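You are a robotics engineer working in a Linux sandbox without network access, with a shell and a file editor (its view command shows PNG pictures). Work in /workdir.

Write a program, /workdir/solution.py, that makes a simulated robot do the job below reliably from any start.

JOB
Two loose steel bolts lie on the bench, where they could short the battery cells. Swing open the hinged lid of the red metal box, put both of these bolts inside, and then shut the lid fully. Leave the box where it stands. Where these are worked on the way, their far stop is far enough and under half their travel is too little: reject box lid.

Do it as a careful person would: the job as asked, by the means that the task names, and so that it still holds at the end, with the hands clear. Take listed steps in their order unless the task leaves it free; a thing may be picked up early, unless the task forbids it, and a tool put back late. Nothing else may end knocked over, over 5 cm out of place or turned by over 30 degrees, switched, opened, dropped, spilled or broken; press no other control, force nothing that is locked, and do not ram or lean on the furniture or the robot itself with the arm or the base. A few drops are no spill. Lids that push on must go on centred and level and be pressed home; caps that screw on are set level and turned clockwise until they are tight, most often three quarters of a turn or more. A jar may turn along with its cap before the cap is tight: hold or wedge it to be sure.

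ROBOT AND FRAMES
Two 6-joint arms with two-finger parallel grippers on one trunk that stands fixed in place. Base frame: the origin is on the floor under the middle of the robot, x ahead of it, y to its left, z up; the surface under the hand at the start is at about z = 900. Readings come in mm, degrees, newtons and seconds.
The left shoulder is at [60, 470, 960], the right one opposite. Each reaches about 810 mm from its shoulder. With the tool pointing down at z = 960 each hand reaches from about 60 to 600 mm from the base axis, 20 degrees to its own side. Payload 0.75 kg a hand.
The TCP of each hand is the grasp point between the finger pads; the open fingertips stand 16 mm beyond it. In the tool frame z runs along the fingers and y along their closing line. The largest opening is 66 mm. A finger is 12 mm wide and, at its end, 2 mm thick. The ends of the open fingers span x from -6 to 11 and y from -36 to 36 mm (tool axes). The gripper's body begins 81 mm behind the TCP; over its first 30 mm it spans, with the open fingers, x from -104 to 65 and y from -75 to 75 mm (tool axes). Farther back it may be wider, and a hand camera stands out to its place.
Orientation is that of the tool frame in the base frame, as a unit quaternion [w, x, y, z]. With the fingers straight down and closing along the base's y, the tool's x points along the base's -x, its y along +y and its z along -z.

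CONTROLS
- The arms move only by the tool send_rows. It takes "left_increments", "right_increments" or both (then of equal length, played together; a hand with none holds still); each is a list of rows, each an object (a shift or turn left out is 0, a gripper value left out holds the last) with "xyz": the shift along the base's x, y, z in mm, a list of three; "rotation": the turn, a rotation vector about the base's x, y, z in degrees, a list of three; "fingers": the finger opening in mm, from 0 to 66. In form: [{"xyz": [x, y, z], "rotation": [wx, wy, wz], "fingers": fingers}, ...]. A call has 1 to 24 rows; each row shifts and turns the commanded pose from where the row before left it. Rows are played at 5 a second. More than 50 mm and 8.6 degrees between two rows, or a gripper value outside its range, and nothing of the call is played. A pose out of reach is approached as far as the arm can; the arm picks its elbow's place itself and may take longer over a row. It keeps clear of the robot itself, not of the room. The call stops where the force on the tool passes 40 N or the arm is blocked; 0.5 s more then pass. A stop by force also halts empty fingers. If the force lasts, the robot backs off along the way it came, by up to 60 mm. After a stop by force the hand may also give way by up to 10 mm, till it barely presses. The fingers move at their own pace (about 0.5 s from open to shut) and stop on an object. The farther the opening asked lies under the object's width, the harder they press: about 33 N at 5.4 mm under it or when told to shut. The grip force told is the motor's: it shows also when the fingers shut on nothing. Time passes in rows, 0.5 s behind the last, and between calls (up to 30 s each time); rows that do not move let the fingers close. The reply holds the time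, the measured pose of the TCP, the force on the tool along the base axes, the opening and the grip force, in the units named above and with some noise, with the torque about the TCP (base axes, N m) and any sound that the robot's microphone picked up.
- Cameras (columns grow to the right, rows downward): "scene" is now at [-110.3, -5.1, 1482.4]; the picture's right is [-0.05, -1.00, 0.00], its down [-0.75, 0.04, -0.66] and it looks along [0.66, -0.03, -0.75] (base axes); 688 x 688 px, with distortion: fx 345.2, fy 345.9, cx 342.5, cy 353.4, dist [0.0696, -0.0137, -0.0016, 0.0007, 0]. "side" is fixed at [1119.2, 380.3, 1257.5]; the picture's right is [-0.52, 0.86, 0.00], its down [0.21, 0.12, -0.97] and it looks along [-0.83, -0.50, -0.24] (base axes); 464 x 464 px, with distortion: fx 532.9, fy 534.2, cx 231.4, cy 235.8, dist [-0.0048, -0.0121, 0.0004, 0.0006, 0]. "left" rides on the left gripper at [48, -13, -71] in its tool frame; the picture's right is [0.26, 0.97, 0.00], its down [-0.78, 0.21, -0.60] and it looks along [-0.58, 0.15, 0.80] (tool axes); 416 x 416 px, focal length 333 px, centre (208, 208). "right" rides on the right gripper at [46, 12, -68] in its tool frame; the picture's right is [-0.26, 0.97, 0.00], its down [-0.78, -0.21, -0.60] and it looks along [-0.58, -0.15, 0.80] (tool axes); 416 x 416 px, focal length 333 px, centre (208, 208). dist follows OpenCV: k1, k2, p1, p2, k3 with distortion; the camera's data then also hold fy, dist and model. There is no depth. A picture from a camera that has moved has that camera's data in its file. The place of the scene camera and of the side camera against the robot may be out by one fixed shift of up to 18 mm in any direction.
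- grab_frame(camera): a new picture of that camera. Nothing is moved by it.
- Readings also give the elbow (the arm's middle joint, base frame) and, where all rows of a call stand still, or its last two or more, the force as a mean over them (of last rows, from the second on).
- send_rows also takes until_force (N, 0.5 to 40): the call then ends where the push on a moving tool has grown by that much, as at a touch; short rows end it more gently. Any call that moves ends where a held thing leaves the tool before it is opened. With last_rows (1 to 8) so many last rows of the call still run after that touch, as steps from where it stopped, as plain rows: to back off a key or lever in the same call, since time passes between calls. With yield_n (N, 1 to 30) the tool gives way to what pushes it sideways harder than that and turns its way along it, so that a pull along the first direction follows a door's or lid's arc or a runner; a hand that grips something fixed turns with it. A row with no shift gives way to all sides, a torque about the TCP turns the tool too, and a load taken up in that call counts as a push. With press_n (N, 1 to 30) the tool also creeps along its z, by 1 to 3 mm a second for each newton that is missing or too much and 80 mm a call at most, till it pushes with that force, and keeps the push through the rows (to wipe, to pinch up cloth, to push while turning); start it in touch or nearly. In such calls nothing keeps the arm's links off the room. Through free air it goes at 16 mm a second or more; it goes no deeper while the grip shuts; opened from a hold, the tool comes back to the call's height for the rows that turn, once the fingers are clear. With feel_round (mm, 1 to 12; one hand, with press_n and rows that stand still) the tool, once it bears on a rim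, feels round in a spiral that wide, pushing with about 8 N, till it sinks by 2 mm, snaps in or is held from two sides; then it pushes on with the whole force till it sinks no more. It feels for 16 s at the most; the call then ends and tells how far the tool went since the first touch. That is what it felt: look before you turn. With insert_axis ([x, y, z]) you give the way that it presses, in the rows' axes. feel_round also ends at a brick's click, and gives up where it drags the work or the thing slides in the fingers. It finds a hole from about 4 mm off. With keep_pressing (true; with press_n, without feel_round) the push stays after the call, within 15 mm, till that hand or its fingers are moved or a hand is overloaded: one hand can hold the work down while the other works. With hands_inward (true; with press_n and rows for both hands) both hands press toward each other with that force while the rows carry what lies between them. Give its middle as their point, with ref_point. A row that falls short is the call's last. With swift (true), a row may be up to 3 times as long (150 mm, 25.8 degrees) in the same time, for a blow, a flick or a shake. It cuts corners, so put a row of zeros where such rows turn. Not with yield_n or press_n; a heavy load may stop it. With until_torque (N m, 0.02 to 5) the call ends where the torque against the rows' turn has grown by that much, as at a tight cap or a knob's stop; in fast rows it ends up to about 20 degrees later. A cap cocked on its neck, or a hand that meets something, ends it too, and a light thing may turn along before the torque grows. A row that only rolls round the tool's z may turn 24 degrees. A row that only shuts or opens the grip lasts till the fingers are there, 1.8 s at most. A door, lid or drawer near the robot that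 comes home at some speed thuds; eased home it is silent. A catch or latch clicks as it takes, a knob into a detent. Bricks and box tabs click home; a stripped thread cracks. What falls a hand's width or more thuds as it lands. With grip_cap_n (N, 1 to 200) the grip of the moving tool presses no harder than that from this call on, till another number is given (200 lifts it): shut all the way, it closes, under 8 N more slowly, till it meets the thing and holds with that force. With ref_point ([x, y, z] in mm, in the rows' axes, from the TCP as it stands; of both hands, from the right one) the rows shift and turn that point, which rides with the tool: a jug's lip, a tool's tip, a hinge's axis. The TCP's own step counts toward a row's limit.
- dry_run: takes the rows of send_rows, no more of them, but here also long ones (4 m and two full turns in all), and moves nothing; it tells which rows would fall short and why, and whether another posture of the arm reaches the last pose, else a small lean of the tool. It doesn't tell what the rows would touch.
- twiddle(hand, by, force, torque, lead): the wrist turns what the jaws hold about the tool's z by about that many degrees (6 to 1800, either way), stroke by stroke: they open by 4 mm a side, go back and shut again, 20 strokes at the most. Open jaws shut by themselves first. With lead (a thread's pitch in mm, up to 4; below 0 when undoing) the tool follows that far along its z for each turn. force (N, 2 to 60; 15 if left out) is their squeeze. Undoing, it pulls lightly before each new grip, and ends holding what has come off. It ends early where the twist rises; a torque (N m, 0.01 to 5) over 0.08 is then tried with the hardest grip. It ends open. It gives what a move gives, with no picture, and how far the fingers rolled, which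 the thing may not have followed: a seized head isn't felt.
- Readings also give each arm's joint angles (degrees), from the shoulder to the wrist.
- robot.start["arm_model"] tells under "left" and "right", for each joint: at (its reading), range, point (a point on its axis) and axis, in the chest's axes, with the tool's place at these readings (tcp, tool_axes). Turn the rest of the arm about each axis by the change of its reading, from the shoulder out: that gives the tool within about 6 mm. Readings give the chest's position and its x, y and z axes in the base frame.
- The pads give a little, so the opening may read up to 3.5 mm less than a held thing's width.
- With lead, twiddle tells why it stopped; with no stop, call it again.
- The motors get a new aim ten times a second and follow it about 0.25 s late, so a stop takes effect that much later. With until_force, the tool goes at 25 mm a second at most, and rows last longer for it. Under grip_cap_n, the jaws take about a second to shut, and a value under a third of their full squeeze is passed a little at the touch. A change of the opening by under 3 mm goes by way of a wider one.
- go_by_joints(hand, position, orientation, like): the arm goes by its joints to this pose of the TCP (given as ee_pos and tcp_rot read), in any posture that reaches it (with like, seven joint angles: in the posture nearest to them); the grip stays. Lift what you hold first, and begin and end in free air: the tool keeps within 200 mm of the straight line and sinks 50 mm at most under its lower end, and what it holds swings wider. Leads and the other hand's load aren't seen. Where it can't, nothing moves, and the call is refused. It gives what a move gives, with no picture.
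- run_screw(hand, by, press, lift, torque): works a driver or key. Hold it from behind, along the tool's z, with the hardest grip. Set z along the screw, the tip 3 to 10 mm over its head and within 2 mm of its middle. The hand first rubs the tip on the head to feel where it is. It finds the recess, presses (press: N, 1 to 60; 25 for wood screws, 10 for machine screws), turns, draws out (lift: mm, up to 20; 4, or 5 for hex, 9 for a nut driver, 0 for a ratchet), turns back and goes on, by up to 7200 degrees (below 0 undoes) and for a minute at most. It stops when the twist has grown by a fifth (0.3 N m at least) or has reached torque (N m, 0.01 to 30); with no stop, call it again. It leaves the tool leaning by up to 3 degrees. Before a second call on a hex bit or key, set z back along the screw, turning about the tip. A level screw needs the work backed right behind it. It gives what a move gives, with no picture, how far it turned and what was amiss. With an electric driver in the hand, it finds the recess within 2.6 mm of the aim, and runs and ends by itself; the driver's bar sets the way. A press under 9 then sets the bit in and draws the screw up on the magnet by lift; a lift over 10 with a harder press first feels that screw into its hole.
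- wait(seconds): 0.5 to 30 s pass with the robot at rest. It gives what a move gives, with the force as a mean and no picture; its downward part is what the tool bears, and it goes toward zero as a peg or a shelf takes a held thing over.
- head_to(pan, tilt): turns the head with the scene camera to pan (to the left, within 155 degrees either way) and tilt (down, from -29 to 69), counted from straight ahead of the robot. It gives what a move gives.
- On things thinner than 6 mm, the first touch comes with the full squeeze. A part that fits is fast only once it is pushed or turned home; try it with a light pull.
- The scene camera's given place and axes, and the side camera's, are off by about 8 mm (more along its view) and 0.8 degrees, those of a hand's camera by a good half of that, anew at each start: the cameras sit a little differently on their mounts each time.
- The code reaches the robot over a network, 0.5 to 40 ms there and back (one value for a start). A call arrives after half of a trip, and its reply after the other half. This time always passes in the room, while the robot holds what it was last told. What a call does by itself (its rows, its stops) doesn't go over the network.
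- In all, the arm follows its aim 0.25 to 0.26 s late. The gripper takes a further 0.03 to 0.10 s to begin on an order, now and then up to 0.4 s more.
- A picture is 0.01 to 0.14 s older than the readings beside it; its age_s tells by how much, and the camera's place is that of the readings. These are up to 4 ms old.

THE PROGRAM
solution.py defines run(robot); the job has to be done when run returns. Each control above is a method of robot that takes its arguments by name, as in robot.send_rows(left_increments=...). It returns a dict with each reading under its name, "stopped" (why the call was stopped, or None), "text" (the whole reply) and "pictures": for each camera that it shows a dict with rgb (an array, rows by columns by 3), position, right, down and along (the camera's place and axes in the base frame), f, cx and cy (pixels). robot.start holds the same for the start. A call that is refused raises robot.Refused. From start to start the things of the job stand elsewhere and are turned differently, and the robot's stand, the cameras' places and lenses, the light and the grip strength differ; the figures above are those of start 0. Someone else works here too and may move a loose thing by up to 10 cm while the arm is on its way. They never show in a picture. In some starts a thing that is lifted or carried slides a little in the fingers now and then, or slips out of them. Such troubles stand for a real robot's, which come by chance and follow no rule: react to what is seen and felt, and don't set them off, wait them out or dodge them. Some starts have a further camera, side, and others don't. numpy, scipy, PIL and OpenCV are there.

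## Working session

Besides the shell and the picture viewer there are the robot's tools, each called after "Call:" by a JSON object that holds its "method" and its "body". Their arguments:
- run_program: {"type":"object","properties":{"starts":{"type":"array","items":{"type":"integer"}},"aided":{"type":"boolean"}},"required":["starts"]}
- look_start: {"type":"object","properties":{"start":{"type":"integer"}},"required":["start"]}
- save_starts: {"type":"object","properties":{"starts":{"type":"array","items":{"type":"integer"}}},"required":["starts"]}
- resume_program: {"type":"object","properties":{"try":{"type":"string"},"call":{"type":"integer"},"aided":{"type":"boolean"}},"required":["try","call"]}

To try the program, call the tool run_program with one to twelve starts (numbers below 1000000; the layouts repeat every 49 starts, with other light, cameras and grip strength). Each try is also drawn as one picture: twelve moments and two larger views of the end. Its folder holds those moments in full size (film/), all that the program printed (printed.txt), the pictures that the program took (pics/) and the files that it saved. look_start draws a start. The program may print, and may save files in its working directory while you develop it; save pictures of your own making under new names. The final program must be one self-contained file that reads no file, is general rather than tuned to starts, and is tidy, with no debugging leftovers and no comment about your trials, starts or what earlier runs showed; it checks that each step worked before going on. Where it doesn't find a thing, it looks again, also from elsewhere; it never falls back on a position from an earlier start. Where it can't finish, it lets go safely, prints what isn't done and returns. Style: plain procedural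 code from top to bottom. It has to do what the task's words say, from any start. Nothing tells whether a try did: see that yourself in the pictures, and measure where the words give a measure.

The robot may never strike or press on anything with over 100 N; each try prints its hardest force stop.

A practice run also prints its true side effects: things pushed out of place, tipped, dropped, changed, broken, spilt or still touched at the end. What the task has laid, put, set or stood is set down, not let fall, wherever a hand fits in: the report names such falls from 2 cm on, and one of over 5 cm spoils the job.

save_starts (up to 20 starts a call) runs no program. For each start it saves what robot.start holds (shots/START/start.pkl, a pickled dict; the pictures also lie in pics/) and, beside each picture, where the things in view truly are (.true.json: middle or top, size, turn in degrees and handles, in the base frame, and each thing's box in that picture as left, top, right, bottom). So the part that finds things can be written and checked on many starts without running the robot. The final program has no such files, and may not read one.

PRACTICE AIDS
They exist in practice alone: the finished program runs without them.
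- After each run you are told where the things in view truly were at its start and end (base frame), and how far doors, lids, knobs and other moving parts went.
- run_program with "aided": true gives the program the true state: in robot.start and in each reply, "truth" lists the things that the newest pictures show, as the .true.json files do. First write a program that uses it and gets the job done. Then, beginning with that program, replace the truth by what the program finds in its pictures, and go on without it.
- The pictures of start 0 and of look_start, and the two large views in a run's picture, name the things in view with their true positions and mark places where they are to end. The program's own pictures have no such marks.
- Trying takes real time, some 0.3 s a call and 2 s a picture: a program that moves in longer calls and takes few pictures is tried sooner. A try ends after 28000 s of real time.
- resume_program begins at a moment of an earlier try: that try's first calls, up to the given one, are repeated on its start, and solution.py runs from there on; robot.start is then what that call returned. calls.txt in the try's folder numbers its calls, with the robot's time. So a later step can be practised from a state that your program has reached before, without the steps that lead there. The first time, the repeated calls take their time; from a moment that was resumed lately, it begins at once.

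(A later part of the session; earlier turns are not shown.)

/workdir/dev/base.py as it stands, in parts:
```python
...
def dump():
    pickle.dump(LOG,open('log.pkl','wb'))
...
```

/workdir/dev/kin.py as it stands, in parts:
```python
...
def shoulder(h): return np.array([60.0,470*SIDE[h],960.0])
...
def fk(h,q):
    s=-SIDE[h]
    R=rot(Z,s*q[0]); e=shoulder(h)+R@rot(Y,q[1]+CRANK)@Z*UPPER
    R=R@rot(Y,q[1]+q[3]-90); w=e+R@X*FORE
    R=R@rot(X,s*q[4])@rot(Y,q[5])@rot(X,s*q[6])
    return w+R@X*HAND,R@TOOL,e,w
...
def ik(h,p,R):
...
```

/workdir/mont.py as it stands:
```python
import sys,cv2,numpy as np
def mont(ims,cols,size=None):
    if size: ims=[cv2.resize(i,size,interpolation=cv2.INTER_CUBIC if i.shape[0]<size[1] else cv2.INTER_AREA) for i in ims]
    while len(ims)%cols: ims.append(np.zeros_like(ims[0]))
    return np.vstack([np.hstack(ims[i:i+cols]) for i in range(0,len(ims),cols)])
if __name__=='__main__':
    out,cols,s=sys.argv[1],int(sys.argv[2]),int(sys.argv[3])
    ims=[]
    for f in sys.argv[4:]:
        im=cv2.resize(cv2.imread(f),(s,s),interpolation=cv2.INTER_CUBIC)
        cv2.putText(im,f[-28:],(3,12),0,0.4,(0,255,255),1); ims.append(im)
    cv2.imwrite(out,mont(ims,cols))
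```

```bash
cd /workdir && ls && ls dev runs && cat dev/kin.py && cat dev/base.py && cat dev/e3.py
```

```text
dev
ls_truth.py
mont.py
my
pics
runs
shots
solution.py
start0
dev:
an1.py
an2.py
an3.py
an4.py
an5.py
base.py
cam.py
e1.py
e2.py
e3.py
kin.py
vis.py

runs:
004_start1
005_start33
006_start12
006_start24
006_start42
007_start2
007_start35
007_start47
007_start48
import numpy as np
from scipy.spatial.transform import Rotation as Rot
SIDE={'left':1.0,'right':-1.0}
UPPER,FORE,HAND,CRANK=305.8,300.0,199.7,11.25
def shoulder(h): return np.array([60.0,470*SIDE[h],960.0])
def rot(ax,deg): return Rot.from_rotvec(np.asarray(ax,float)*deg,degrees=True).as_matrix()
X,Y,Z=np.eye(3)
TOOL=np.array([[0,0,1.],[0,1,0],[-1,0,0]])
def fk(h,q):
    s=-SIDE[h]
    R=rot(Z,s*q[0]); e=shoulder(h)+R@rot(Y,q[1]+CRANK)@Z*UPPER
    R=R@rot(Y,q[1]+q[3]-90); w=e+R@X*FORE
    R=R@rot(X,s*q[4])@rot(Y,q[5])@rot(X,s*q[6])
    return w+R@X*HAND,R@TOOL,e,w
def quat2R(q): return Rot.from_quat([q[1],q[2],q[3],q[0]]).as_matrix()
def R2quat(R):
    q=Rot.from_matrix(R).as_quat(); return [float(q[3]),float(q[0]),float(q[1]),float(q[2])]
def ik(h,p,R):
    s=-SIDE[h]; w=np.array(p)-R[:,2]*HAND-shoulder(h)
    az=np.degrees(np.arctan2(w[1],w[0])); d=min(np.linalg.norm(w),UPPER+FORE-1e-6); el=np.degrees(np.arctan2(w[2],np.hypot(w[0],w[1])))
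    a=np.degrees(np.arccos((UPPER**2+d*d-FORE**2)/(2*UPPER*d))); b=np.degrees(np.arccos((UPPER**2+FORE**2-d*d)/(2*UPPER*FORE)))
    q1=90-el-a-CRANK; q3=180-b+CRANK
    M=(rot(Z,az)@rot(Y,q1+q3-90)).T@R@TOOL.T
    q5=np.degrees(np.arccos(np.clip(M[0,0],-1,1))); q4=np.degrees(np.arctan2(M[1,0],-M[2,0])); q6=np.degrees(np.arctan2(M[0,1],M[0,2]))
    return np.array([s*az,q1,0,q3,s*q4,q5,s*q6])
import pickle,time
LOG=[]; CMD={}; ST={}
def note(tag,r,pics=True):
    d={k:v for k,v in r.items() if k!='pictures'}
    d['tag']=tag; d['cmd']={h:(CMD[h][0].copy(),CMD[h][1].copy()) for h in CMD}
    if pics: d['pictures']={c:dict(p) for c,p in r.get('pictures',{}).items()}
    LOG.append(d)
    if 'left_ee_pos' in r: ST.update(d)
    return r
def dump():
    pickle.dump(LOG,open('log.pkl','wb'))
def pose(h): return np.array(ST[h+'_ee_pos']),quat2R(ST[h+'_tcp_rot'])
def init(robot):
    note('start',robot.start)
    for h in SIDE: CMD[h]=pose(h)
def show(tag,h,r):
    p,R=pose(h)
    print(f"{r.get('time')} {tag} {h} cmd {np.round(CMD[h][0],1)} err {np.round(p-CMD[h][0],1)} rot {np.round(Rot.from_matrix(R@CMD[h][1].T).as_rotvec(degrees=True),1)} F {r[h+'_wrist_force']} w {r[h+'_width']} g {r[h+'_grasp_force']} q {r[h+'_joint angles']} stop {r['stopped']} pics {list(r.get('pictures',{}))}",{k:r[k] for k in r if 'sound' in k})
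def path(robot,h,poses,tag='',step=30,turn=7,fingers=None,**kw):
    rows=[]; p,R=CMD[h]
    for p1,R1 in poses:
        p1=np.array(p1,float); rv=Rot.from_matrix(R1@R.T).as_rotvec(degrees=True)
        n=max(1,int(np.ceil(np.linalg.norm(p1-p)/step)),int(np.ceil(np.linalg.norm(rv)/turn)))
        for i in range(n):
            row={'xyz':((p1-p)/n).tolist(),'rotation':(rv/n).tolist()}
            if fingers is not None: row['fingers']=fingers
            rows.append(row)
        p,R=p1,R1
    CMD[h]=(p,R)
    for i in range(0,len(rows),24):
        r=note(tag,robot.send_rows(**{h+'_increments':rows[i:i+24]},**kw),False)
        show(tag,h,r)
        if r['stopped']: print(r['text']); CMD[h]=pose(h); break
    return r
def move(robot,h,p,R,tag='',**kw): return path(robot,h,[(p,R)],tag,**kw)
def grab(robot,cam,tag=''): return note(tag,robot.grab_frame(camera=cam))
DOWN=np.diag([-1.,1,-1])
def aim(az,tilt,roll=0): return rot(Z,az)@rot(Y,-tilt)@DOWN@rot(Z,roll)
def azim(h,p):
    d=np.array(p)-shoulder(h); return np.degrees(np.arctan2(d[1],d[0]))
def truth(name,r=None): return [t for t in (r or ST)['truth'] if t['name']==name]
def tshow():
    print('    truth',[(t['name'][-4:],t['centre'],t.get('now',t.get('yaw')),t.get('tilt')) for t in ST['truth'] if t['name'] in('bolt','reject box','reject box lid')])
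def goj(robot,h,p,R,tag='j'):
    p=np.array(p,float); CMD[h]=(p,R)
    r=note(tag,robot.go_by_joints(hand=h,position=p.tolist(),orientation=R2quat(R),like=ik(h,p,R).tolist())); LOG[-1]['h']=h; show(tag,h,r); return r
def run(robot):
    init(robot)
    box=truth('reject box')[0]; c=np.array(box['centre'])
    rng=np.random.default_rng(int(c[0]))
    for h in SIDE: goj(robot,h,[300,470*SIDE[h],1160],aim(0,0),'park')
    grab(robot,'scene','scene')
    for h in SIDE:
        az=azim(h,c); n=0; tries=0
        while n<12 and tries<15000:
            tries+=1
            R=aim(az+rng.uniform(-60,60),rng.uniform(0,60),rng.uniform(-180,180))
            p=c+[0,0,20]-R[:,2]*rng.uniform(80,190)+R[:,0]*rng.uniform(45,80)
            q=ik(h,p,R)
            if q[3]<25 or q[1]>65 or abs(q[6])>165 or q[5]<20 or q[5]>120 or p[2]<1060 or p[0]>640: continue
            n+=1
            try: goj(robot,h,p,R)
            except robot.Refused as e: print('refused',e); continue
            for k in range(3):
                d=rng.normal(size=7)*1.2; d[2]=0
                for j in range(3):
                    q1=ik(h,*CMD[h])+d; p1,R1=fk(h,q1)[:2]
                    if p1[2]<1040 or q1[3]<19: break
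                    move(robot,h,p1,R1,'small',step=rng.choice([6,30])); LOG[-1]['h']=h
                if k==1: move(robot,h,*CMD[h],'zero'); LOG[-1]['h']=h
                if k==0: grab(robot,h,'box')
        goj(robot,h,[300,470*SIDE[h],1160],aim(0,0),'park')
    dump()
```

```bash
cd /workdir && cat dev/cam.py dev/vis.py dev/an4.py dev/an5.py; nproc; free -g
```

```text
import numpy as np,cv2
def cam_axes(pic):
    A=np.array([pic['right'],pic['down'],pic['along']],float).T
    u,_,v=np.linalg.svd(A); return u@v
def project(pic,P,c=None,A=None):
    if c is None: c,A=np.array(pic['position']),cam_axes(pic)
    Q=(np.asarray(P,float)-c)@A; z=np.maximum(Q[...,2],1e-3)
    x,y=Q[...,0]/z,Q[...,1]/z
    if 'dist' in pic:
        k1,k2,p1,p2,k3=pic['dist']; r=x*x+y*y; g=1+k1*r+k2*r*r+k3*r**3
        x,y=x*g+2*p1*x*y+p2*(r+2*x*x),y*g+p1*(r+2*y*y)+2*p2*x*y
    return np.stack([pic['f']*x+pic['cx'],pic.get('fy',pic['f'])*y+pic['cy']],-1)
from scipy.optimize import least_squares
from scipy.ndimage import map_coordinates
import itertools
def sample(im,uv): return map_coordinates(im,[uv[...,1],uv[...,0]],order=1,mode='nearest')
def tip_outline(w):
    return np.array([[[x,sg*(w/2+y),z] for x,y,z in [(12.6,10.5,-4),(7.9,.3,16),(-2.1,0,16),(-8.8,1.7,-4)]][::sg] for sg in (-1,1)])
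def calibrate(h,pic,R,w=66):
    A=R.T@cam_axes(pic); c=np.array([48.1,-12.8*SIDE[h],-70.8])
    V=cv2.GaussianBlur(pic['rgb'].max(2).astype(np.float32),(0,0),0.8)
    for span,step,off in [(15,1.5,4),(3,0.5,1.5),(.5,.125,1.2)]:
        C=c+np.stack(np.meshgrid(*[np.arange(-span,span+.01,step)]*3),-1).reshape(-1,3)
        uv=project(pic,tip_outline(w)[None]-C[:,None,None],np.zeros(3),A)
        d=np.diff(uv,axis=2); n=d[...,::-1]*[1,-1]/np.linalg.norm(d,axis=-1,keepdims=True)
        P=uv[:,:,:-1,None]+d[:,:,:,None]*np.linspace(.1,.9,6)[:,None]; n=n[:,:,:,None]*off
        a,b=sample(V,P-n),sample(V,P+n)
        sc=((a-b)/(a+b+20) if off>2 else a-b).mean((1,2,3)); c=C[sc.argmax()]
    return c,A
def redness(rgb):
    f=cv2.GaussianBlur(rgb.astype(np.float32),(0,0),0.7)
    return f[...,0]-np.maximum(f[...,1],f[...,2]),f
def box_points(G,angle=0):
    lx,lf,lb,z0,z1,r=G
    body=[[sx*(75-r+r*np.cos(t)),sy*(50-r+r*np.sin(t)),z] for sx in(-1,1) for sy in(-1,1) for t in np.radians([0,45,90]) for z in (0,60)]
    lid=np.array(list(itertools.product((-lx,lx),(-lf,lb),(z0,z1))))
    pv=np.array([0,53,62.])
    return np.vstack([body,(lid-pv)@rot(-X,angle).T+pv])
def red_edge(pic,near):
    red,f=redness(pic['rgb'])
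    m=((red>18)&(red>0.16*f[...,0])&(f[...,0]>55)).astype(np.uint8)
    m=cv2.morphologyEx(m,cv2.MORPH_OPEN,np.ones((3,3)))
    n,lab,st,_=cv2.connectedComponentsWithStats(cv2.dilate(m,np.ones((9,9))))
    m=m*(lab==1+np.argmax(st[1:,4]))
    P=np.vstack([c[:,0] for c in cv2.findContours(m,cv2.RETR_EXTERNAL,cv2.CHAIN_APPROX_NONE)[0]]).astype(np.float32)
    d,nrm=hull_dist(P,P); k=d>-1.5; P,nrm=P[k],nrm[k]
    t=np.arange(-5,5.1,.5); S=P[:,None]+nrm[:,None]*t[:,None]
    prof=sample(red,S); out=sample(f.max(2),S[:,-1])
    ok=(S.min((1,2))>0)&(S.max((1,2))<len(m)-1)&(out>0.45*np.percentile(f.max(2),80))
    g=np.maximum(-np.diff(prof),0)**3; off=(g*(t[1:]-.25)).sum(1)/(g.sum(1)+1e-9)
    return (P+nrm*off[:,None])[ok]
def hull_dist(V,P):
    H=V[cv2.convexHull(V.astype(np.float32),returnPoints=False)[:,0]]
    e=np.roll(H,-1,0)-H; n=e[:,::-1]*[1,-1]/(np.linalg.norm(e,axis=1,keepdims=True)+1e-9)
    D=P@n.T-(H*n).sum(1); k=D.argmax(1)
    return D.max(1),n[k]
exec(open('dev/kin.py').read()+open('dev/cam.py').read()+open('dev/vis.py').read())
import pickle,sys; sys.path.insert(0,'.')
from mont import mont
np.set_printoptions(suppress=True,linewidth=200,precision=1,formatter={'float':lambda x:f'{x:5.1f}'})
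data=[]
for run in ['004_start1','006_start12','006_start24','006_start42']:
    L=pickle.load(open(f'runs/{run}/log.pkl','rb')); s=L[0]
    cal={h:calibrate(h,s['pictures'][h],quat2R(s[h+'_tcp_rot'])) for h in SIDE}
    T={t['name']:t for t in s['truth']}; ax=T['reject box lid']['axis']; yaw=np.degrees(np.arctan2(-ax[1],-ax[0])); c=np.array(T['reject box']['centre'])-[0,0,30]
    for d in L:
        if 'left_ee_pos' in d: st=d
        if d['tag']=='box':
            (h,pic),=d['pictures'].items()
            data.append(dict(run=run,h=h,pic=pic,p=np.array(st[h+'_ee_pos']),R=quat2R(st[h+'_tcp_rot']),q=np.array(st[h+'_joint angles']),cal=cal[h],c=c,B=rot(Z,yaw),E=red_edge(pic,None),x=np.zeros(6),cmd=st['cmd'][h]))
def uvs(d,x,G):
    R=Rot.from_rotvec(x[3:],degrees=True).as_matrix()@d['R']; p=d['p']+x[:3]
    return project(d['pic'],box_points(G)@d['B'].T+d['c'],p+R@d['cal'][0],R@d['cal'][1])
G=np.array([77,52,52,60,63,5.])
for it in range(3):
    for d in data:
        for fs in (30,3,.7):
            r=least_squares(lambda x:np.r_[hull_dist(uvs(d,x,G),d['E'])[0],x/[10,10,10,3,3,3]*max(fs,2)],d['x'],loss='soft_l1' if fs>1 else 'cauchy',f_scale=fs); d['x']=r.x
        d['res']=np.median(np.abs(r.fun)); d['sd']=np.sqrt(np.diag(np.linalg.inv(r.jac.T@r.jac)))*4
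    # reduced normal equations for the shape
    H=np.eye(6)*.1; b=np.zeros(6)
    for d in data:
        f=lambda z:hull_dist(uvs(d,z[:6],z[6:]),d['E'])[0]; z=np.r_[d['x'],G]; f0=f(z); J=np.array([(f(z+e*.01)-f0)/.01 for e in np.eye(12)]).T
        w=1/(1+(f0/.7)**2); M=J.T@(J*w[:,None])+np.eye(12)*1e-2; v=J.T@(w*f0); K=M[6:,:6]@np.linalg.inv(M[:6,:6]); H+=M[6:,6:]-K@M[:6,6:]; b+=v[6:]-K@v[:6]
    G-=np.linalg.solve(H,b); print('G',G)
ims=[]
for d in data:
    az=-SIDE[d['h']]*d['q'][0]; A=rot(Z,az)
    print(d['run'][-2:],d['h'][0],'q',d['q'][[0,1,3,4,5,6]].astype(int),'dp',A.T@d['x'][:3],'dr',A.T@d['x'][3:],'tool',d['R'].T@d['x'][3:],'cam',d['R'].T@(d['pic']['position']-d['p']),f"{d['res']:.2f} {d['sd'][:3].max():.1f}",len(d['E']))
    im=d['pic']['rgb'][...,::-1].copy(); H=cv2.convexHull(uvs(d,d['x'],G).astype(np.float32))
    cv2.polylines(im,[(H*16).astype(np.int32)],True,(0,255,0),1,cv2.LINE_AA,4)
    for e in d['E'].round().astype(int): im[e[1],e[0]]=(255,0,0)
    ims.append(im)
cv2.imwrite('my/a.png',mont(ims[10:58:4],4))
pickle.dump(data,open('my/fit.pkl','wb'))
exec(open('dev/kin.py').read()+open('dev/cam.py').read()+open('dev/vis.py').read())
import pickle,sys; sys.path.insert(0,'.')
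np.set_printoptions(suppress=True,linewidth=200,precision=1,formatter={'float':lambda x:f'{x:5.1f}'})
data=pickle.load(open('my/fit.pkl','rb'))
def uvs(d,x,G):
    R=Rot.from_rotvec(x[3:],degrees=True).as_matrix()@d['R']; p=d['p']+x[:3]
    return project(d['pic'],box_points(G)@d['B'].T+d['c'],p+R@d['cal'][0],R@d['cal'][1])
def fitall(G):
    tot=0
    for d in data:
        for fs in (3,.5):
            r=least_squares(lambda x:np.r_[hull_dist(uvs(d,x,G),d['E'])[0],x/[20,20,20,5,5,5]],d['x'],loss='soft_l1' if fs>1 else 'cauchy',f_scale=fs); d['x']=r.x
        d['res']=np.median(np.abs(r.fun)); d['C']=np.linalg.inv(r.jac.T@r.jac)*9; tot+=r.cost
    return tot
if len(sys.argv)>1:
  for G in [[77,52,52,61,63,5],[77,52,52,61,64,5],[77,52,52,61,65,5],[77,52,52,61,66,5],[77,52,52,61,67,5],[77,52,51,61,64,5],[76,51,51,61,63,5],[76.5,51.5,51.5,61,63,5],[78,53,53,61,64,5],[77,52,52,62,64,5],[77,52,52,61,64,4]]:
    print(G,fitall(np.array(G,float)))
fitall(np.array([77,52,52,61,64,5.]))
pickle.dump(data,open('my/fit.pkl','wb'))
I=[0,1,3,4,5,6]
for key in sorted({(d['run'],d['h']) for d in data}):
    D=[d for d in data if (d['run'],d['h'])==key]
    def pred(d,z):
        q=d['q'].copy(); p0,R0=fk(d['h'],q)[:2]; q[I]+=z[:6]; p,R=fk(d['h'],q)[:2]
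        return np.r_[p-p0+z[6:9],Rot.from_matrix(R@R0.T).as_rotvec(degrees=True)]
    for sb in (.01,30):
        f=lambda z:np.r_[np.concatenate([np.linalg.solve(np.linalg.cholesky(d['C']+np.diag([1,1,1,.1,.1,.1])),d['x']-pred(d,z)) for d in D]),z[:6]/5,z[6:]/sb]
        r=least_squares(f,np.zeros(9),loss='soft_l1'); print(key,r.x,r.cost)
        if sb>1 and key[0][-2:]=='12':
          for d in D: print('    ',d['q'][I].astype(int),d['x']-pred(d,r.x),np.sqrt(np.diag(d['C']))[:3].max().round(1))
2
               total        used        free      shared  buff/cache   available
Mem:               3           0           3           0           0           3
Swap:              0           0           0
```

```bash
cd /workdir && cat > dev/an6.py <<'E'
exec(open('dev/kin.py').read())
import pickle,sys
np.set_printoptions(suppress=True,linewidth=200,precision=2,formatter={'float':lambda x:f'{x:6.2f}'})
I=[0,1,3,4,5,6]
D=[]
for s in (2,35,47,48):
    L=pickle.load(open(f'runs/007_start{s}/log.pkl','rb')); prev={}
    for d in L:
        if 'h' not in d: continue
        h=d['h']; qc=ik(h,*d['cmd'][h]); q=np.array(d[h+'_joint angles'])
        if not d['stopped'] and h in prev and 'out of reach' not in d['text']:
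            D.append(dict(s=s,h=h,qc=qc[I],q=q[I],dq=(q-prev[h][1])[I],dqc=(qc-prev[h][0])[I],tag=d['tag'],F=np.array(d[h+'_wrist_force']),q7=q))
        prev[h]=(qc,q)
        if d['stopped']: break
pickle.dump(D,open('my/track.pkl','wb'))
for d in D[:40]: print(d['s'],d['h'][0],d['tag'][:1],d['q'].astype(int),'err',d['q']-d['qc'],'dqc',d['dqc'],'dq',d['dq'])
E
python3 dev/an6.py; python3 -c "import matplotlib; print(matplotlib.__version__)"
```

```text
2 l j [ 74  36  33 -17  96 100] err [ -0.28  -0.09   1.56   0.54  -0.21  -0.15] dqc [ 74.38  55.58 -58.68 -17.84 -12.67 100.65] dq [ 73.80  54.10 -56.90 -17.40 -13.00 100.40]
2 l s [ 75  36  31 -17  98 102] err [ -0.01   0.85   0.17  -0.07   0.19  -0.35] dqc [  1.33  -0.73  -1.11   0.51   1.61   2.60] dq [  1.60   0.20  -2.50  -0.10   2.00   2.40]
2 l s [ 76  36  30 -17  99 105] err [ -0.14   1.58   0.58  -0.18  -0.02  -0.15] dqc [  1.33  -0.73  -1.11   0.51   1.61   2.60] dq [  1.20   0.00  -0.70   0.40   1.40   2.80]
2 l s [ 78  36  29 -16 100 108] err [ -0.07   2.21   0.79   0.01  -0.43  -0.06] dqc [  1.33  -0.73  -1.11   0.51   1.61   2.60] dq [  1.40  -0.10  -0.90   0.70   1.20   2.70]
2 l s [ 78  35  28 -15 102 110] err [ -0.14   2.51   0.65  -0.14  -0.29  -0.38] dqc [  0.47  -1.10  -0.96   0.86   1.26   2.82] dq [  0.40  -0.80  -1.10   0.70   1.40   2.50]
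2 l s [ 79  34  25 -14 104 113] err [ -0.21   3.11  -0.79   0.00   0.45  -0.70] dqc [  0.47  -1.10  -0.96   0.86   1.26   2.82] dq [  0.40  -0.50  -2.40   1.00   2.00   2.50]
2 l s [ 79  34  23 -13 106 116] err [ -0.28   3.71  -2.43   0.04   1.29  -0.72] dqc [  0.47  -1.10  -0.96   0.86   1.26   2.82] dq [  0.40  -0.50  -2.60   0.90   2.10   2.80]
2 l z [ 79  34  23 -13 106 116] err [ -0.28   3.71  -2.73   0.04   1.49  -0.72] dqc [  0.00   0.00   0.00   0.00   0.00   0.00] dq [  0.00   0.00  -0.30   0.00   0.20   0.00]
2 l s [ 78  34  26 -13 105 116] err [  0.06   2.61  -0.41   0.15   0.11  -0.21] dqc [ -1.44   0.90   0.88   0.19   0.78  -0.01] dq [ -1.10  -0.20   3.20   0.30  -0.60   0.50]
2 l s [ 77  34  28 -13 105 116] err [  0.10   1.60   1.21   0.05  -0.77  -0.10] dqc [ -1.44   0.90   0.88   0.19   0.78  -0.01] dq [ -1.40  -0.10   2.50   0.10  -0.10   0.10]
2 l s [ 75  34  29 -13 106 116] err [ -0.06   0.80   1.34   0.16  -0.76  -0.19] dqc [ -1.44   0.90   0.88   0.19   0.78  -0.01] dq [ -1.60   0.10   1.00   0.30   0.80  -0.10]
2 l j [ 70  27  54 -21  92  -4] err [  0.19   2.66  -0.24   0.40   0.50   0.19] dqc [ -5.05  -8.27  26.58  -8.65 -15.55 -121.38] dq [ -4.80  -6.40  25.00  -8.40 -14.30 -121.00]
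2 l s [ 69  27  54 -23  92  -4] err [  0.09   1.32   0.68   0.55  -0.36  -0.01] dqc [ -0.60   1.34  -0.82  -2.04   0.86   0.10] dq [ -0.70   0.00   0.10  -1.90   0.00  -0.10]
2 l s [ 69  28  53 -25  93  -4] err [  0.29   0.48   0.59   0.29   0.18  -0.10] dqc [ -0.60   1.34  -0.82  -2.04   0.86   0.10] dq [ -0.40   0.50  -0.90  -2.30   1.40   0.00]
2 l s [ 68  29  53 -27  94  -4] err [  0.19   0.44   0.61   0.53   0.02  -0.10] dqc [ -0.60   1.34  -0.82  -2.04   0.86   0.10] dq [ -0.70   1.30  -0.80  -1.80   0.70   0.10]
2 l s [ 68  29  52 -27  94  -6] err [ -0.15   2.06   0.59   0.34  -0.11   0.26] dqc [  0.34  -1.62  -0.58  -0.21   0.22  -2.26] dq [  0.00   0.00  -0.60  -0.40   0.10  -1.90]
2 l s [ 69  28  52 -28  94  -8] err [ -0.30   2.78   0.66   0.35  -0.23  -0.08] dqc [  0.34  -1.62  -0.58  -0.21   0.22  -2.26] dq [  0.20  -0.90  -0.50  -0.20   0.10  -2.60]
2 l s [ 69  27  50 -28  95 -10] err [ -0.04   3.20   0.04   0.15   0.15   0.18] dqc [  0.34  -1.62  -0.58  -0.21   0.22  -2.26] dq [  0.60  -1.20  -1.20  -0.40   0.60  -2.00]
2 l z [ 69  27  50 -28  95 -10] err [ -0.04   3.10  -0.06   0.15   0.15   0.18] dqc [  0.00   0.00   0.00   0.00   0.00   0.00] dq [  0.00  -0.10  -0.10   0.00   0.00   0.00]
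2 l s [ 69  27  50 -28  96 -11] err [ -0.12   2.82   0.26   0.66  -0.01   0.03] dqc [  0.39   0.08  -1.02  -0.60   1.96  -0.05] dq [  0.30  -0.20  -0.70  -0.10   1.80  -0.20]
2 l s [ 70  26  49 -29  98 -11] err [ -0.21   2.45   0.28   0.46  -0.17  -0.02] dqc [  0.39   0.08  -1.02  -0.60   1.96  -0.05] dq [  0.30  -0.30  -1.00  -0.80   1.80  -0.10]
2 l s [ 70  26  48 -29 100 -11] err [ -0.29   2.37   0.40   0.66  -0.13   0.02] dqc [  0.39   0.08  -1.02  -0.60   1.96  -0.05] dq [  0.30   0.00  -0.90  -0.40   2.00   0.00]
2 l j [ 79  31  46 -29  96  38] err [ -0.23   0.34   0.55   0.09   0.20  -0.54] dqc [  8.73   6.33  -1.75   0.77  -4.03  50.46] dq [  8.80   4.30  -1.60   0.20  -3.70  49.90]
2 l s [ 79  32  49 -29  97  38] err [  0.16   0.32  -0.07   0.36   0.07   0.54] dqc [ -0.39   0.92   3.41  -0.46   0.24  -1.78] dq [  0.00   0.90   2.80  -0.20   0.10  -0.70]
2 l s [ 79  32  51 -29  95  38] err [ -0.12   0.14   0.24   0.04  -0.16  -0.25] dqc [  0.68   0.79   1.60   0.92  -0.87   1.19] dq [  0.40   0.60   1.90   0.60  -1.10   0.40]
2 l z [ 79  32  51 -29  95  38] err [ -0.12   0.24   0.34   0.14  -0.16  -0.15] dqc [  0.00   0.00   0.00   0.00   0.00   0.00] dq [  0.00   0.10   0.10   0.10   0.00   0.10]
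2 l s [ 79  32  51 -29  97  38] err [ -0.13   1.87  -0.13   0.54  -0.07  -0.01] dqc [  0.01  -1.63   0.37  -1.11   1.01  -0.34] dq [  0.00   0.00  -0.10  -0.70   1.10  -0.20]
2 l s [ 79  32  51 -30  98  38] err [ -0.15   2.99  -0.39   0.65   0.02  -0.08] dqc [  0.01  -1.63   0.37  -1.11   1.01  -0.34] dq [  0.00  -0.50   0.10  -1.00   1.10  -0.40]
2 l s [ 79  30  51 -32  99  37] err [ -0.06   2.92  -0.16   0.46   0.21  -0.14] dqc [  0.01  -1.63   0.37  -1.11   1.01  -0.34] dq [  0.10  -1.70   0.60  -1.30   1.20  -0.40]
2 l j [ 58  30  43  -2  98 -17] err [  0.33   1.95   0.68  -0.49   0.15   0.37] dqc [-22.19   0.88  -8.84  30.65  -0.54 -55.81] dq [-21.80  -0.10  -8.00  29.70  -0.60 -55.30]
2 l s [ 57  30  44   0 100 -17] err [  0.16   2.36   0.28  -0.15  -0.56  -0.48] dqc [ -0.64  -0.72   1.01   1.16   2.21   1.15] dq [ -0.80  -0.30   0.60   1.50   1.50   0.30]
2 l s [ 56  30  44   0 103 -15] err [  0.30   2.98  -0.63  -0.31   0.03  -0.14] dqc [ -0.64  -0.72   1.01   1.16   2.21   1.15] dq [ -0.50  -0.10   0.10   1.00   2.80   1.50]
2 l s [ 56  29  45   1 105 -15] err [  0.33   2.90  -0.64  -0.36   0.01  -0.39] dqc [ -0.64  -0.72   1.01   1.16   2.21   1.15] dq [ -0.60  -0.80   1.00   1.10   2.20   0.90]
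2 l s [ 55  29  45   1 106 -13] err [  0.22   2.88  -0.16  -0.18  -0.04  -0.28] dqc [ -0.09   0.02  -0.37   0.02   1.65   1.29] dq [ -0.20   0.00   0.10   0.20   1.60   1.40]
2 l s [ 55  28  45   1 108 -12] err [  0.11   2.36   0.41  -0.10  -0.09  -0.37] dqc [ -0.09   0.02  -0.37   0.02   1.65   1.29] dq [ -0.20  -0.50   0.20   0.10   1.60   1.20]
2 l s [ 55  28  45   1 109 -11] err [  0.10   2.25   0.79  -0.01  -0.44  -0.35] dqc [ -0.09   0.02  -0.37   0.02   1.65   1.29] dq [ -0.10  -0.10   0.00   0.10   1.30   1.30]
2 l z [ 55  28  45   1 109 -11] err [  0.10   2.25   0.79  -0.11  -0.34  -0.35] dqc [  0.00   0.00   0.00   0.00   0.00   0.00] dq [  0.00   0.00   0.00  -0.10   0.10   0.00]
2 l s [ 56  28  45   2 109 -10] err [ -0.26   1.66   1.29  -0.15  -0.07  -0.00] dqc [  1.26   0.48  -0.90   0.93  -0.68  -0.15] dq [  0.90  -0.10  -0.40   0.90  -0.40   0.20]
2 l s [ 57  28  43   3 109 -11] err [ -0.21   1.08   0.49  -0.08   0.21   0.05] dqc [  1.26   0.48  -0.90   0.93  -0.68  -0.15] dq [  1.30  -0.10  -1.70   1.00  -0.40  -0.10]
2 l s [ 59  28  43   4 107 -11] err [ -0.27   0.60   1.39  -0.31  -0.32   0.00] dqc [  1.26   0.48  -0.90   0.93  -0.68  -0.15] dq [  1.20   0.00   0.00   0.70  -1.20  -0.20]Traceback (most recent call last):
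  File "<string>", line 1, in <module>
    import matplotlib; print(matplotlib.__version__)
    ^^^^^^^^^^^^^^^^^
ModuleNotFoundError: No module named 'matplotlib'
```

```bash
cd /workdir && cat > dev/an7.py <<'E'
exec(open('dev/kin.py').read())
import pickle,sys
from scipy.optimize import least_squares
np.set_printoptions(suppress=True,linewidth=200,precision=2,formatter={'float':lambda x:f'{x:6.2f}'})
D=pickle.load(open('my/track.pkl','rb'))
def feats(d,j):
    p,R,e,w=fk(d['h'],d['q7']); s=shoulder(d['h']); u=(w-s)*[1,1,0]; u/=np.linalg.norm(u)
    g=[(e-s)@u/300,(w-e)@u/300,(p-w)@u/200]; sg=np.sign(d['dq'][j])
    return [1,*g,sg,sg*(w-s)@u/600]
for j in range(6):
    print('joint',j)
    for key in [None]+sorted({(d['s'],d['h']) for d in D}):
        S=[d for d in D if abs(d['dq'][j])>.45 and d['q'][2]>38 and (key is None or (d['s'],d['h'])==key)]
        if len(S)<12: continue
        A=np.array([feats(d,j) for d in S]); b=np.array([d['q'][j]-d['qc'][j] for d in S])
        if key is None:
            A=A[:,:5]; x=np.linalg.lstsq(A,b,rcond=None)[0]; print('  all',len(S),x,'sd',np.std(b-A@x).round(2)); x0=x
        else:
            b=b-A[:,:4]@x0[:4]; A=A[:,[0,4]]; x=np.linalg.lstsq(A,b,rcond=None)[0]; print('     ',key,len(S),x,np.std(b-A@x).round(2))
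E
python3 dev/an7.py
```

```text
joint 0
  all 469 [  0.13  -0.01  -0.11  -0.01  -0.17] sd 0.11
      (2, 'left') 53 [ -0.00  -0.22] 0.1
      (2, 'right') 77 [ -0.02  -0.20] 0.1
      (35, 'left') 47 [  0.01  -0.15] 0.11
      (35, 'right') 23 [  0.06  -0.08] 0.1
      (47, 'left') 54 [ -0.04  -0.15] 0.1
      (47, 'right') 65 [ -0.01  -0.19] 0.07
      (48, 'left') 69 [  0.01  -0.15] 0.1
      (48, 'right') 81 [  0.01  -0.19] 0.11
joint 1
  all 344 [ -2.06   1.25   2.69   0.23  -1.13] sd 0.19
      (2, 'left') 48 [  0.04  -1.12] 0.22
      (2, 'right') 50 [  0.05  -1.08] 0.16
      (35, 'left') 41 [ -0.01  -1.19] 0.18
      (35, 'right') 17 [ -0.03  -1.18] 0.11
      (47, 'left') 58 [ -0.03  -1.08] 0.18
      (47, 'right') 53 [ -0.03  -1.19] 0.12
      (48, 'left') 37 [  0.01  -1.20] 0.25
      (48, 'right') 40 [ -0.02  -1.02] 0.17
joint 2
  all 457 [ -1.02   0.01   1.38   0.12  -0.35] sd 0.33
      (2, 'left') 64 [ -0.11  -0.25] 0.3
      (2, 'right') 56 [  0.02  -0.40] 0.27
      (35, 'left') 46 [  0.05  -0.44] 0.25
      (35, 'right') 28 [  0.08  -0.38] 0.33
      (47, 'left') 67 [  0.02  -0.39] 0.27
      (47, 'right') 70 [ -0.03  -0.37] 0.25
      (48, 'left') 61 [ -0.01  -0.14] 0.4
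      (48, 'right') 65 [  0.06  -0.47] 0.4
joint 3
  all 490 [ -0.25   0.09   0.19   0.02  -0.22] sd 0.25
      (2, 'left') 75 [  0.01  -0.26] 0.23
      (2, 'right') 64 [ -0.01  -0.29] 0.25
      (35, 'left') 60 [  0.02  -0.23] 0.24
      (35, 'right') 22 [ -0.10  -0.25] 0.21
      (47, 'left') 65 [  0.07  -0.22] 0.23
      (47, 'right') 68 [ -0.04  -0.16] 0.22
      (48, 'left') 68 [  0.03  -0.11] 0.23
      (48, 'right') 68 [ -0.04  -0.25] 0.26
joint 4
  all 482 [  0.33   0.00  -0.33   0.17  -0.21] sd 0.25
      (2, 'left') 71 [  0.03  -0.21] 0.26
      (2, 'right') 69 [ -0.00  -0.23] 0.19
      (35, 'left') 51 [ -0.00  -0.18] 0.2
      (35, 'right') 29 [ -0.07  -0.11] 0.26
      (47, 'left') 63 [  0.02  -0.18] 0.23
      (47, 'right') 61 [  0.01  -0.24] 0.21
      (48, 'left') 72 [  0.02  -0.21] 0.3
      (48, 'right') 66 [ -0.05  -0.24] 0.27
joint 5
  all 496 [ -0.55   0.01   0.45   0.09  -0.19] sd 0.24
      (2, 'left') 54 [ -0.00  -0.20] 0.22
      (2, 'right') 75 [ -0.05  -0.22] 0.23
      (35, 'left') 51 [  0.02  -0.13] 0.26
      (35, 'right') 24 [  0.01  -0.24] 0.24
      (47, 'left') 76 [ -0.01  -0.18] 0.23
      (47, 'right') 72 [  0.00  -0.14] 0.23
      (48, 'left') 69 [  0.03  -0.18] 0.26
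      (48, 'right') 75 [  0.03  -0.22] 0.21
```

```bash
cd /workdir && cat > dev/an7.py <<'E'
exec(open('dev/kin.py').read())
import pickle,sys
from scipy.optimize import least_squares
np.set_printoptions(suppress=True,linewidth=200,precision=2,formatter={'float':lambda x:f'{x:6.2f}'})
D=pickle.load(open('my/track.pkl','rb'))
I=[0,1,3,4,5,6]
rows=[]
for d in D:
    h=d['h']; p,R,e,w=fk(h,d['q7']); s=shoulder(h); u=(w-s)*[1,1,0]; u/=np.linalg.norm(u)
    pc,Rc,ec,wc=fk(h,np.insert(d['qc'],2,0))
    el=lambda v:np.degrees(np.arcsin(v[2]/np.linalg.norm(v)))
    d.update(g=[(e-s)@u/300,(w-e)@u/300,(p-w)@u/200],dr=np.linalg.norm(w-s)-np.linalg.norm(wc-s),de=el(w-s)-el(wc-s),el=el(w-s),r=np.linalg.norm(w-s),
      drot=np.array([u,np.cross(Z,u),Z])@Rot.from_matrix(R@Rc.T).as_rotvec(degrees=True),dp=np.array([u,np.cross(Z,u),Z])@(p-pc))
for lo,hi in [(15,26),(26,32),(32,40),(40,50),(50,65),(65,130)]:
  for sg in (1,-1):
    S=[d for d in D if d['dq'][1]*sg>.3 and lo<=d['q'][2]<hi]
    M=np.array([[d['dr'],d['de'],*d['drot'],*d['dp'],*(d['q']-d['qc'])[[1,2,4]]] for d in S]); print(lo,hi,sg,len(S),M.mean(0),'\n           ',M.std(0))
E
python3 dev/an7.py; grep -c . runs/007_start2/printed.txt; head -3 runs/007_start2/printed.txt; grep park runs/007_start*/printed.txt | cut -c1-200
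```

```text
15 26 1 0 nan 
            nan
15 26 -1 2 [  1.02  -2.61   0.07   2.81  -0.25   9.07   1.95 -23.38   3.41  -1.61   0.87] 
            [  0.47   0.11   0.06   0.11   0.09   0.28   0.13   1.38   0.30   0.82   0.42]
26 32 1 13 [ -0.37  -0.75  -0.19   0.84  -0.01   1.20  -0.38  -8.02   0.53   0.44  -0.09] 
            [  0.94   0.48   0.25   0.63   0.31   1.27   1.62   5.30   0.68   1.11   0.61]
26 32 -1 7 [ -0.83  -2.88  -0.04   3.22   0.03   6.51   0.09 -28.87   2.38   1.00  -0.13] 
            [  0.67   0.14   0.21   0.31   0.21   1.56   1.97   2.05   0.45   0.83   0.58]
32 40 1 28 [ -0.49  -0.62   0.13   0.85   0.01   0.48   0.23  -7.16   0.41   0.43   0.04] 
            [  0.61   0.20   0.33   0.31   0.32   1.31   2.36   2.51   0.28   0.57   0.34]
32 40 -1 27 [ -0.64  -2.83  -0.06   3.07  -0.10   6.74  -0.82 -28.44   2.54   0.58  -0.03] 
            [  0.60   0.23   0.31   0.42   0.22   1.54   1.59   3.99   0.26   0.50   0.35]
40 50 1 35 [ -0.81  -0.63   0.05   1.05   0.08  -0.63   0.58  -7.64   0.36   0.55   0.14] 
            [  0.60   0.16   0.26   0.41   0.31   1.05   1.53   2.58   0.23   0.40   0.34]
40 50 -1 17 [ -0.83  -2.74  -0.04   3.08  -0.02   8.64   0.23 -27.29   2.47   0.53   0.13] 
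            [  0.81   0.23   0.22   0.43   0.34   2.73   1.53   4.02   0.33   0.52   0.31]
50 65 1 43 [ -1.06  -0.58  -0.09   0.83  -0.01  -0.63  -0.40  -6.72   0.32   0.52   0.01] 
            [  0.82   0.22   0.28   0.42   0.25   1.12   1.69   2.74   0.17   0.40   0.32]
50 65 -1 63 [ -0.71  -2.75  -0.08   2.94   0.03   5.92   0.31 -27.43   2.58   0.34   0.05] 
            [  0.88   0.26   0.30   0.49   0.30   1.74   1.60   4.16   0.27   0.42   0.31]
65 130 1 68 [ -1.49  -0.43   0.02   0.82   0.05  -1.25   0.26  -5.91   0.18   0.50   0.15] 
            [  1.45   0.22   0.35   0.47   0.22   1.42   1.56   3.07   0.15   0.48   0.29]
65 130 -1 159 [ -0.78  -2.39   0.01   2.64   0.03   4.45   0.15 -22.37   2.25   0.28   0.12] 
            [  1.27   0.37   0.32   0.60   0.32   1.80   1.78   5.92   0.32   0.43   0.31]
0/workdir/dev/an7.py:17: RuntimeWarning: Mean of empty slice.
  M=np.array([[d['dr'],d['de'],*d['drot'],*d['dp'],*(d['q']-d['qc'])[[1,2,4]]] for d in S]); print(lo,hi,sg,len(S),M.mean(0),'\n           ',M.std(0))
numpy/_core/_methods.py:144: RuntimeWarning: invalid value encountered in scalar divide
  ret = ret.dtype.type(ret / rcount)
numpy/_core/_methods.py:222: RuntimeWarning: Degrees of freedom <= 0 for slice
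  ret = _var(a, axis=axis, dtype=dtype, out=out, ddof=ddof,
numpy/_core/_methods.py:180: RuntimeWarning: invalid value encountered in divide
  arrmean = um.true_divide(arrmean, div, out=arrmean,
numpy/_core/_methods.py:214: RuntimeWarning: invalid value encountered in scalar divide
  ret = ret.dtype.type(ret / rcount)
```

```bash
cd /workdir && python3 mont.py my/a.png 2 688 shots/30/pics/000_scene.png shots/3/pics/000_scene.png && cat shots/30/pics/000_scene.true.json | python3 -c "
import json,sys
d=json.load(sys.stdin)
for t in (d if isinstance(d,list) else d['things']): print(t)" | cut -c1-260; ls shots/30/pics
```

```text
{'name': 'reject box lid', 'centre': [599.0, -174.0, 965.0], 'handles': [[575.0, -187.0, 991.0]], 'moves': 'turns', 'axis': [-0.49, 0.87, 0.0], 'pivot': [647.0, -146.0, 962.0], 'now': -0.0, 'shut_open': [0.0, 105.0], 'box': [313, 276, 368, 311]}
{'name': 'bolt', 'centre': [471.0, 43.0, 909.0], 'size': [58.0, 20.0, 17.0], 'yaw': -36.0, 'tilt': 0, 'foot_top_z': [900.0, 917.0], 'box': [272, 338, 286, 354]}
{'name': 'reject box', 'centre': [601.0, -172.0, 930.0], 'size': [150.0, 100.0, 60.0], 'yaw': -61.0, 'tilt': 0, 'foot_top_z': [900.0, 960.0], 'box': [314, 292, 369, 325]}
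{'name': 'bolt', 'centre': [420.0, -107.0, 909.0], 'size': [58.0, 20.0, 17.0], 'yaw': 34.0, 'tilt': 0, 'foot_top_z': [900.0, 917.0], 'box': [326, 344, 343, 357]}
{'name': 'air valve', 'centre': [652.0, 450.0, 954.0], 'handles': [[635.0, 450.0, 956.0]], 'moves': 'turns', 'axis': [0.0, 0.0, 1.0], 'pivot': [670.0, 450.0, 936.0], 'now': 0.0, 'shut_open': [90.0, 0.0], 'box': [120, 303, 137, 322]}
{'name': 'cleaning sponge', 'centre': [575.0, -415.0, 916.0], 'corners': [[622.0, -389.0, 903.0], [533.0, -381.0, 903.0], [528.0, -441.0, 903.0], [617.0, -449.0, 917.0]], 'top_z': 932.0, 'box': [401, 286, 430, 312]}
000_left.json
000_left.png
000_left.true.json
000_right.json
000_right.png
000_right.true.json
000_scene.json
000_scene.png
000_scene.true.json
000_side.json
000_side.png
000_side.true.json
```

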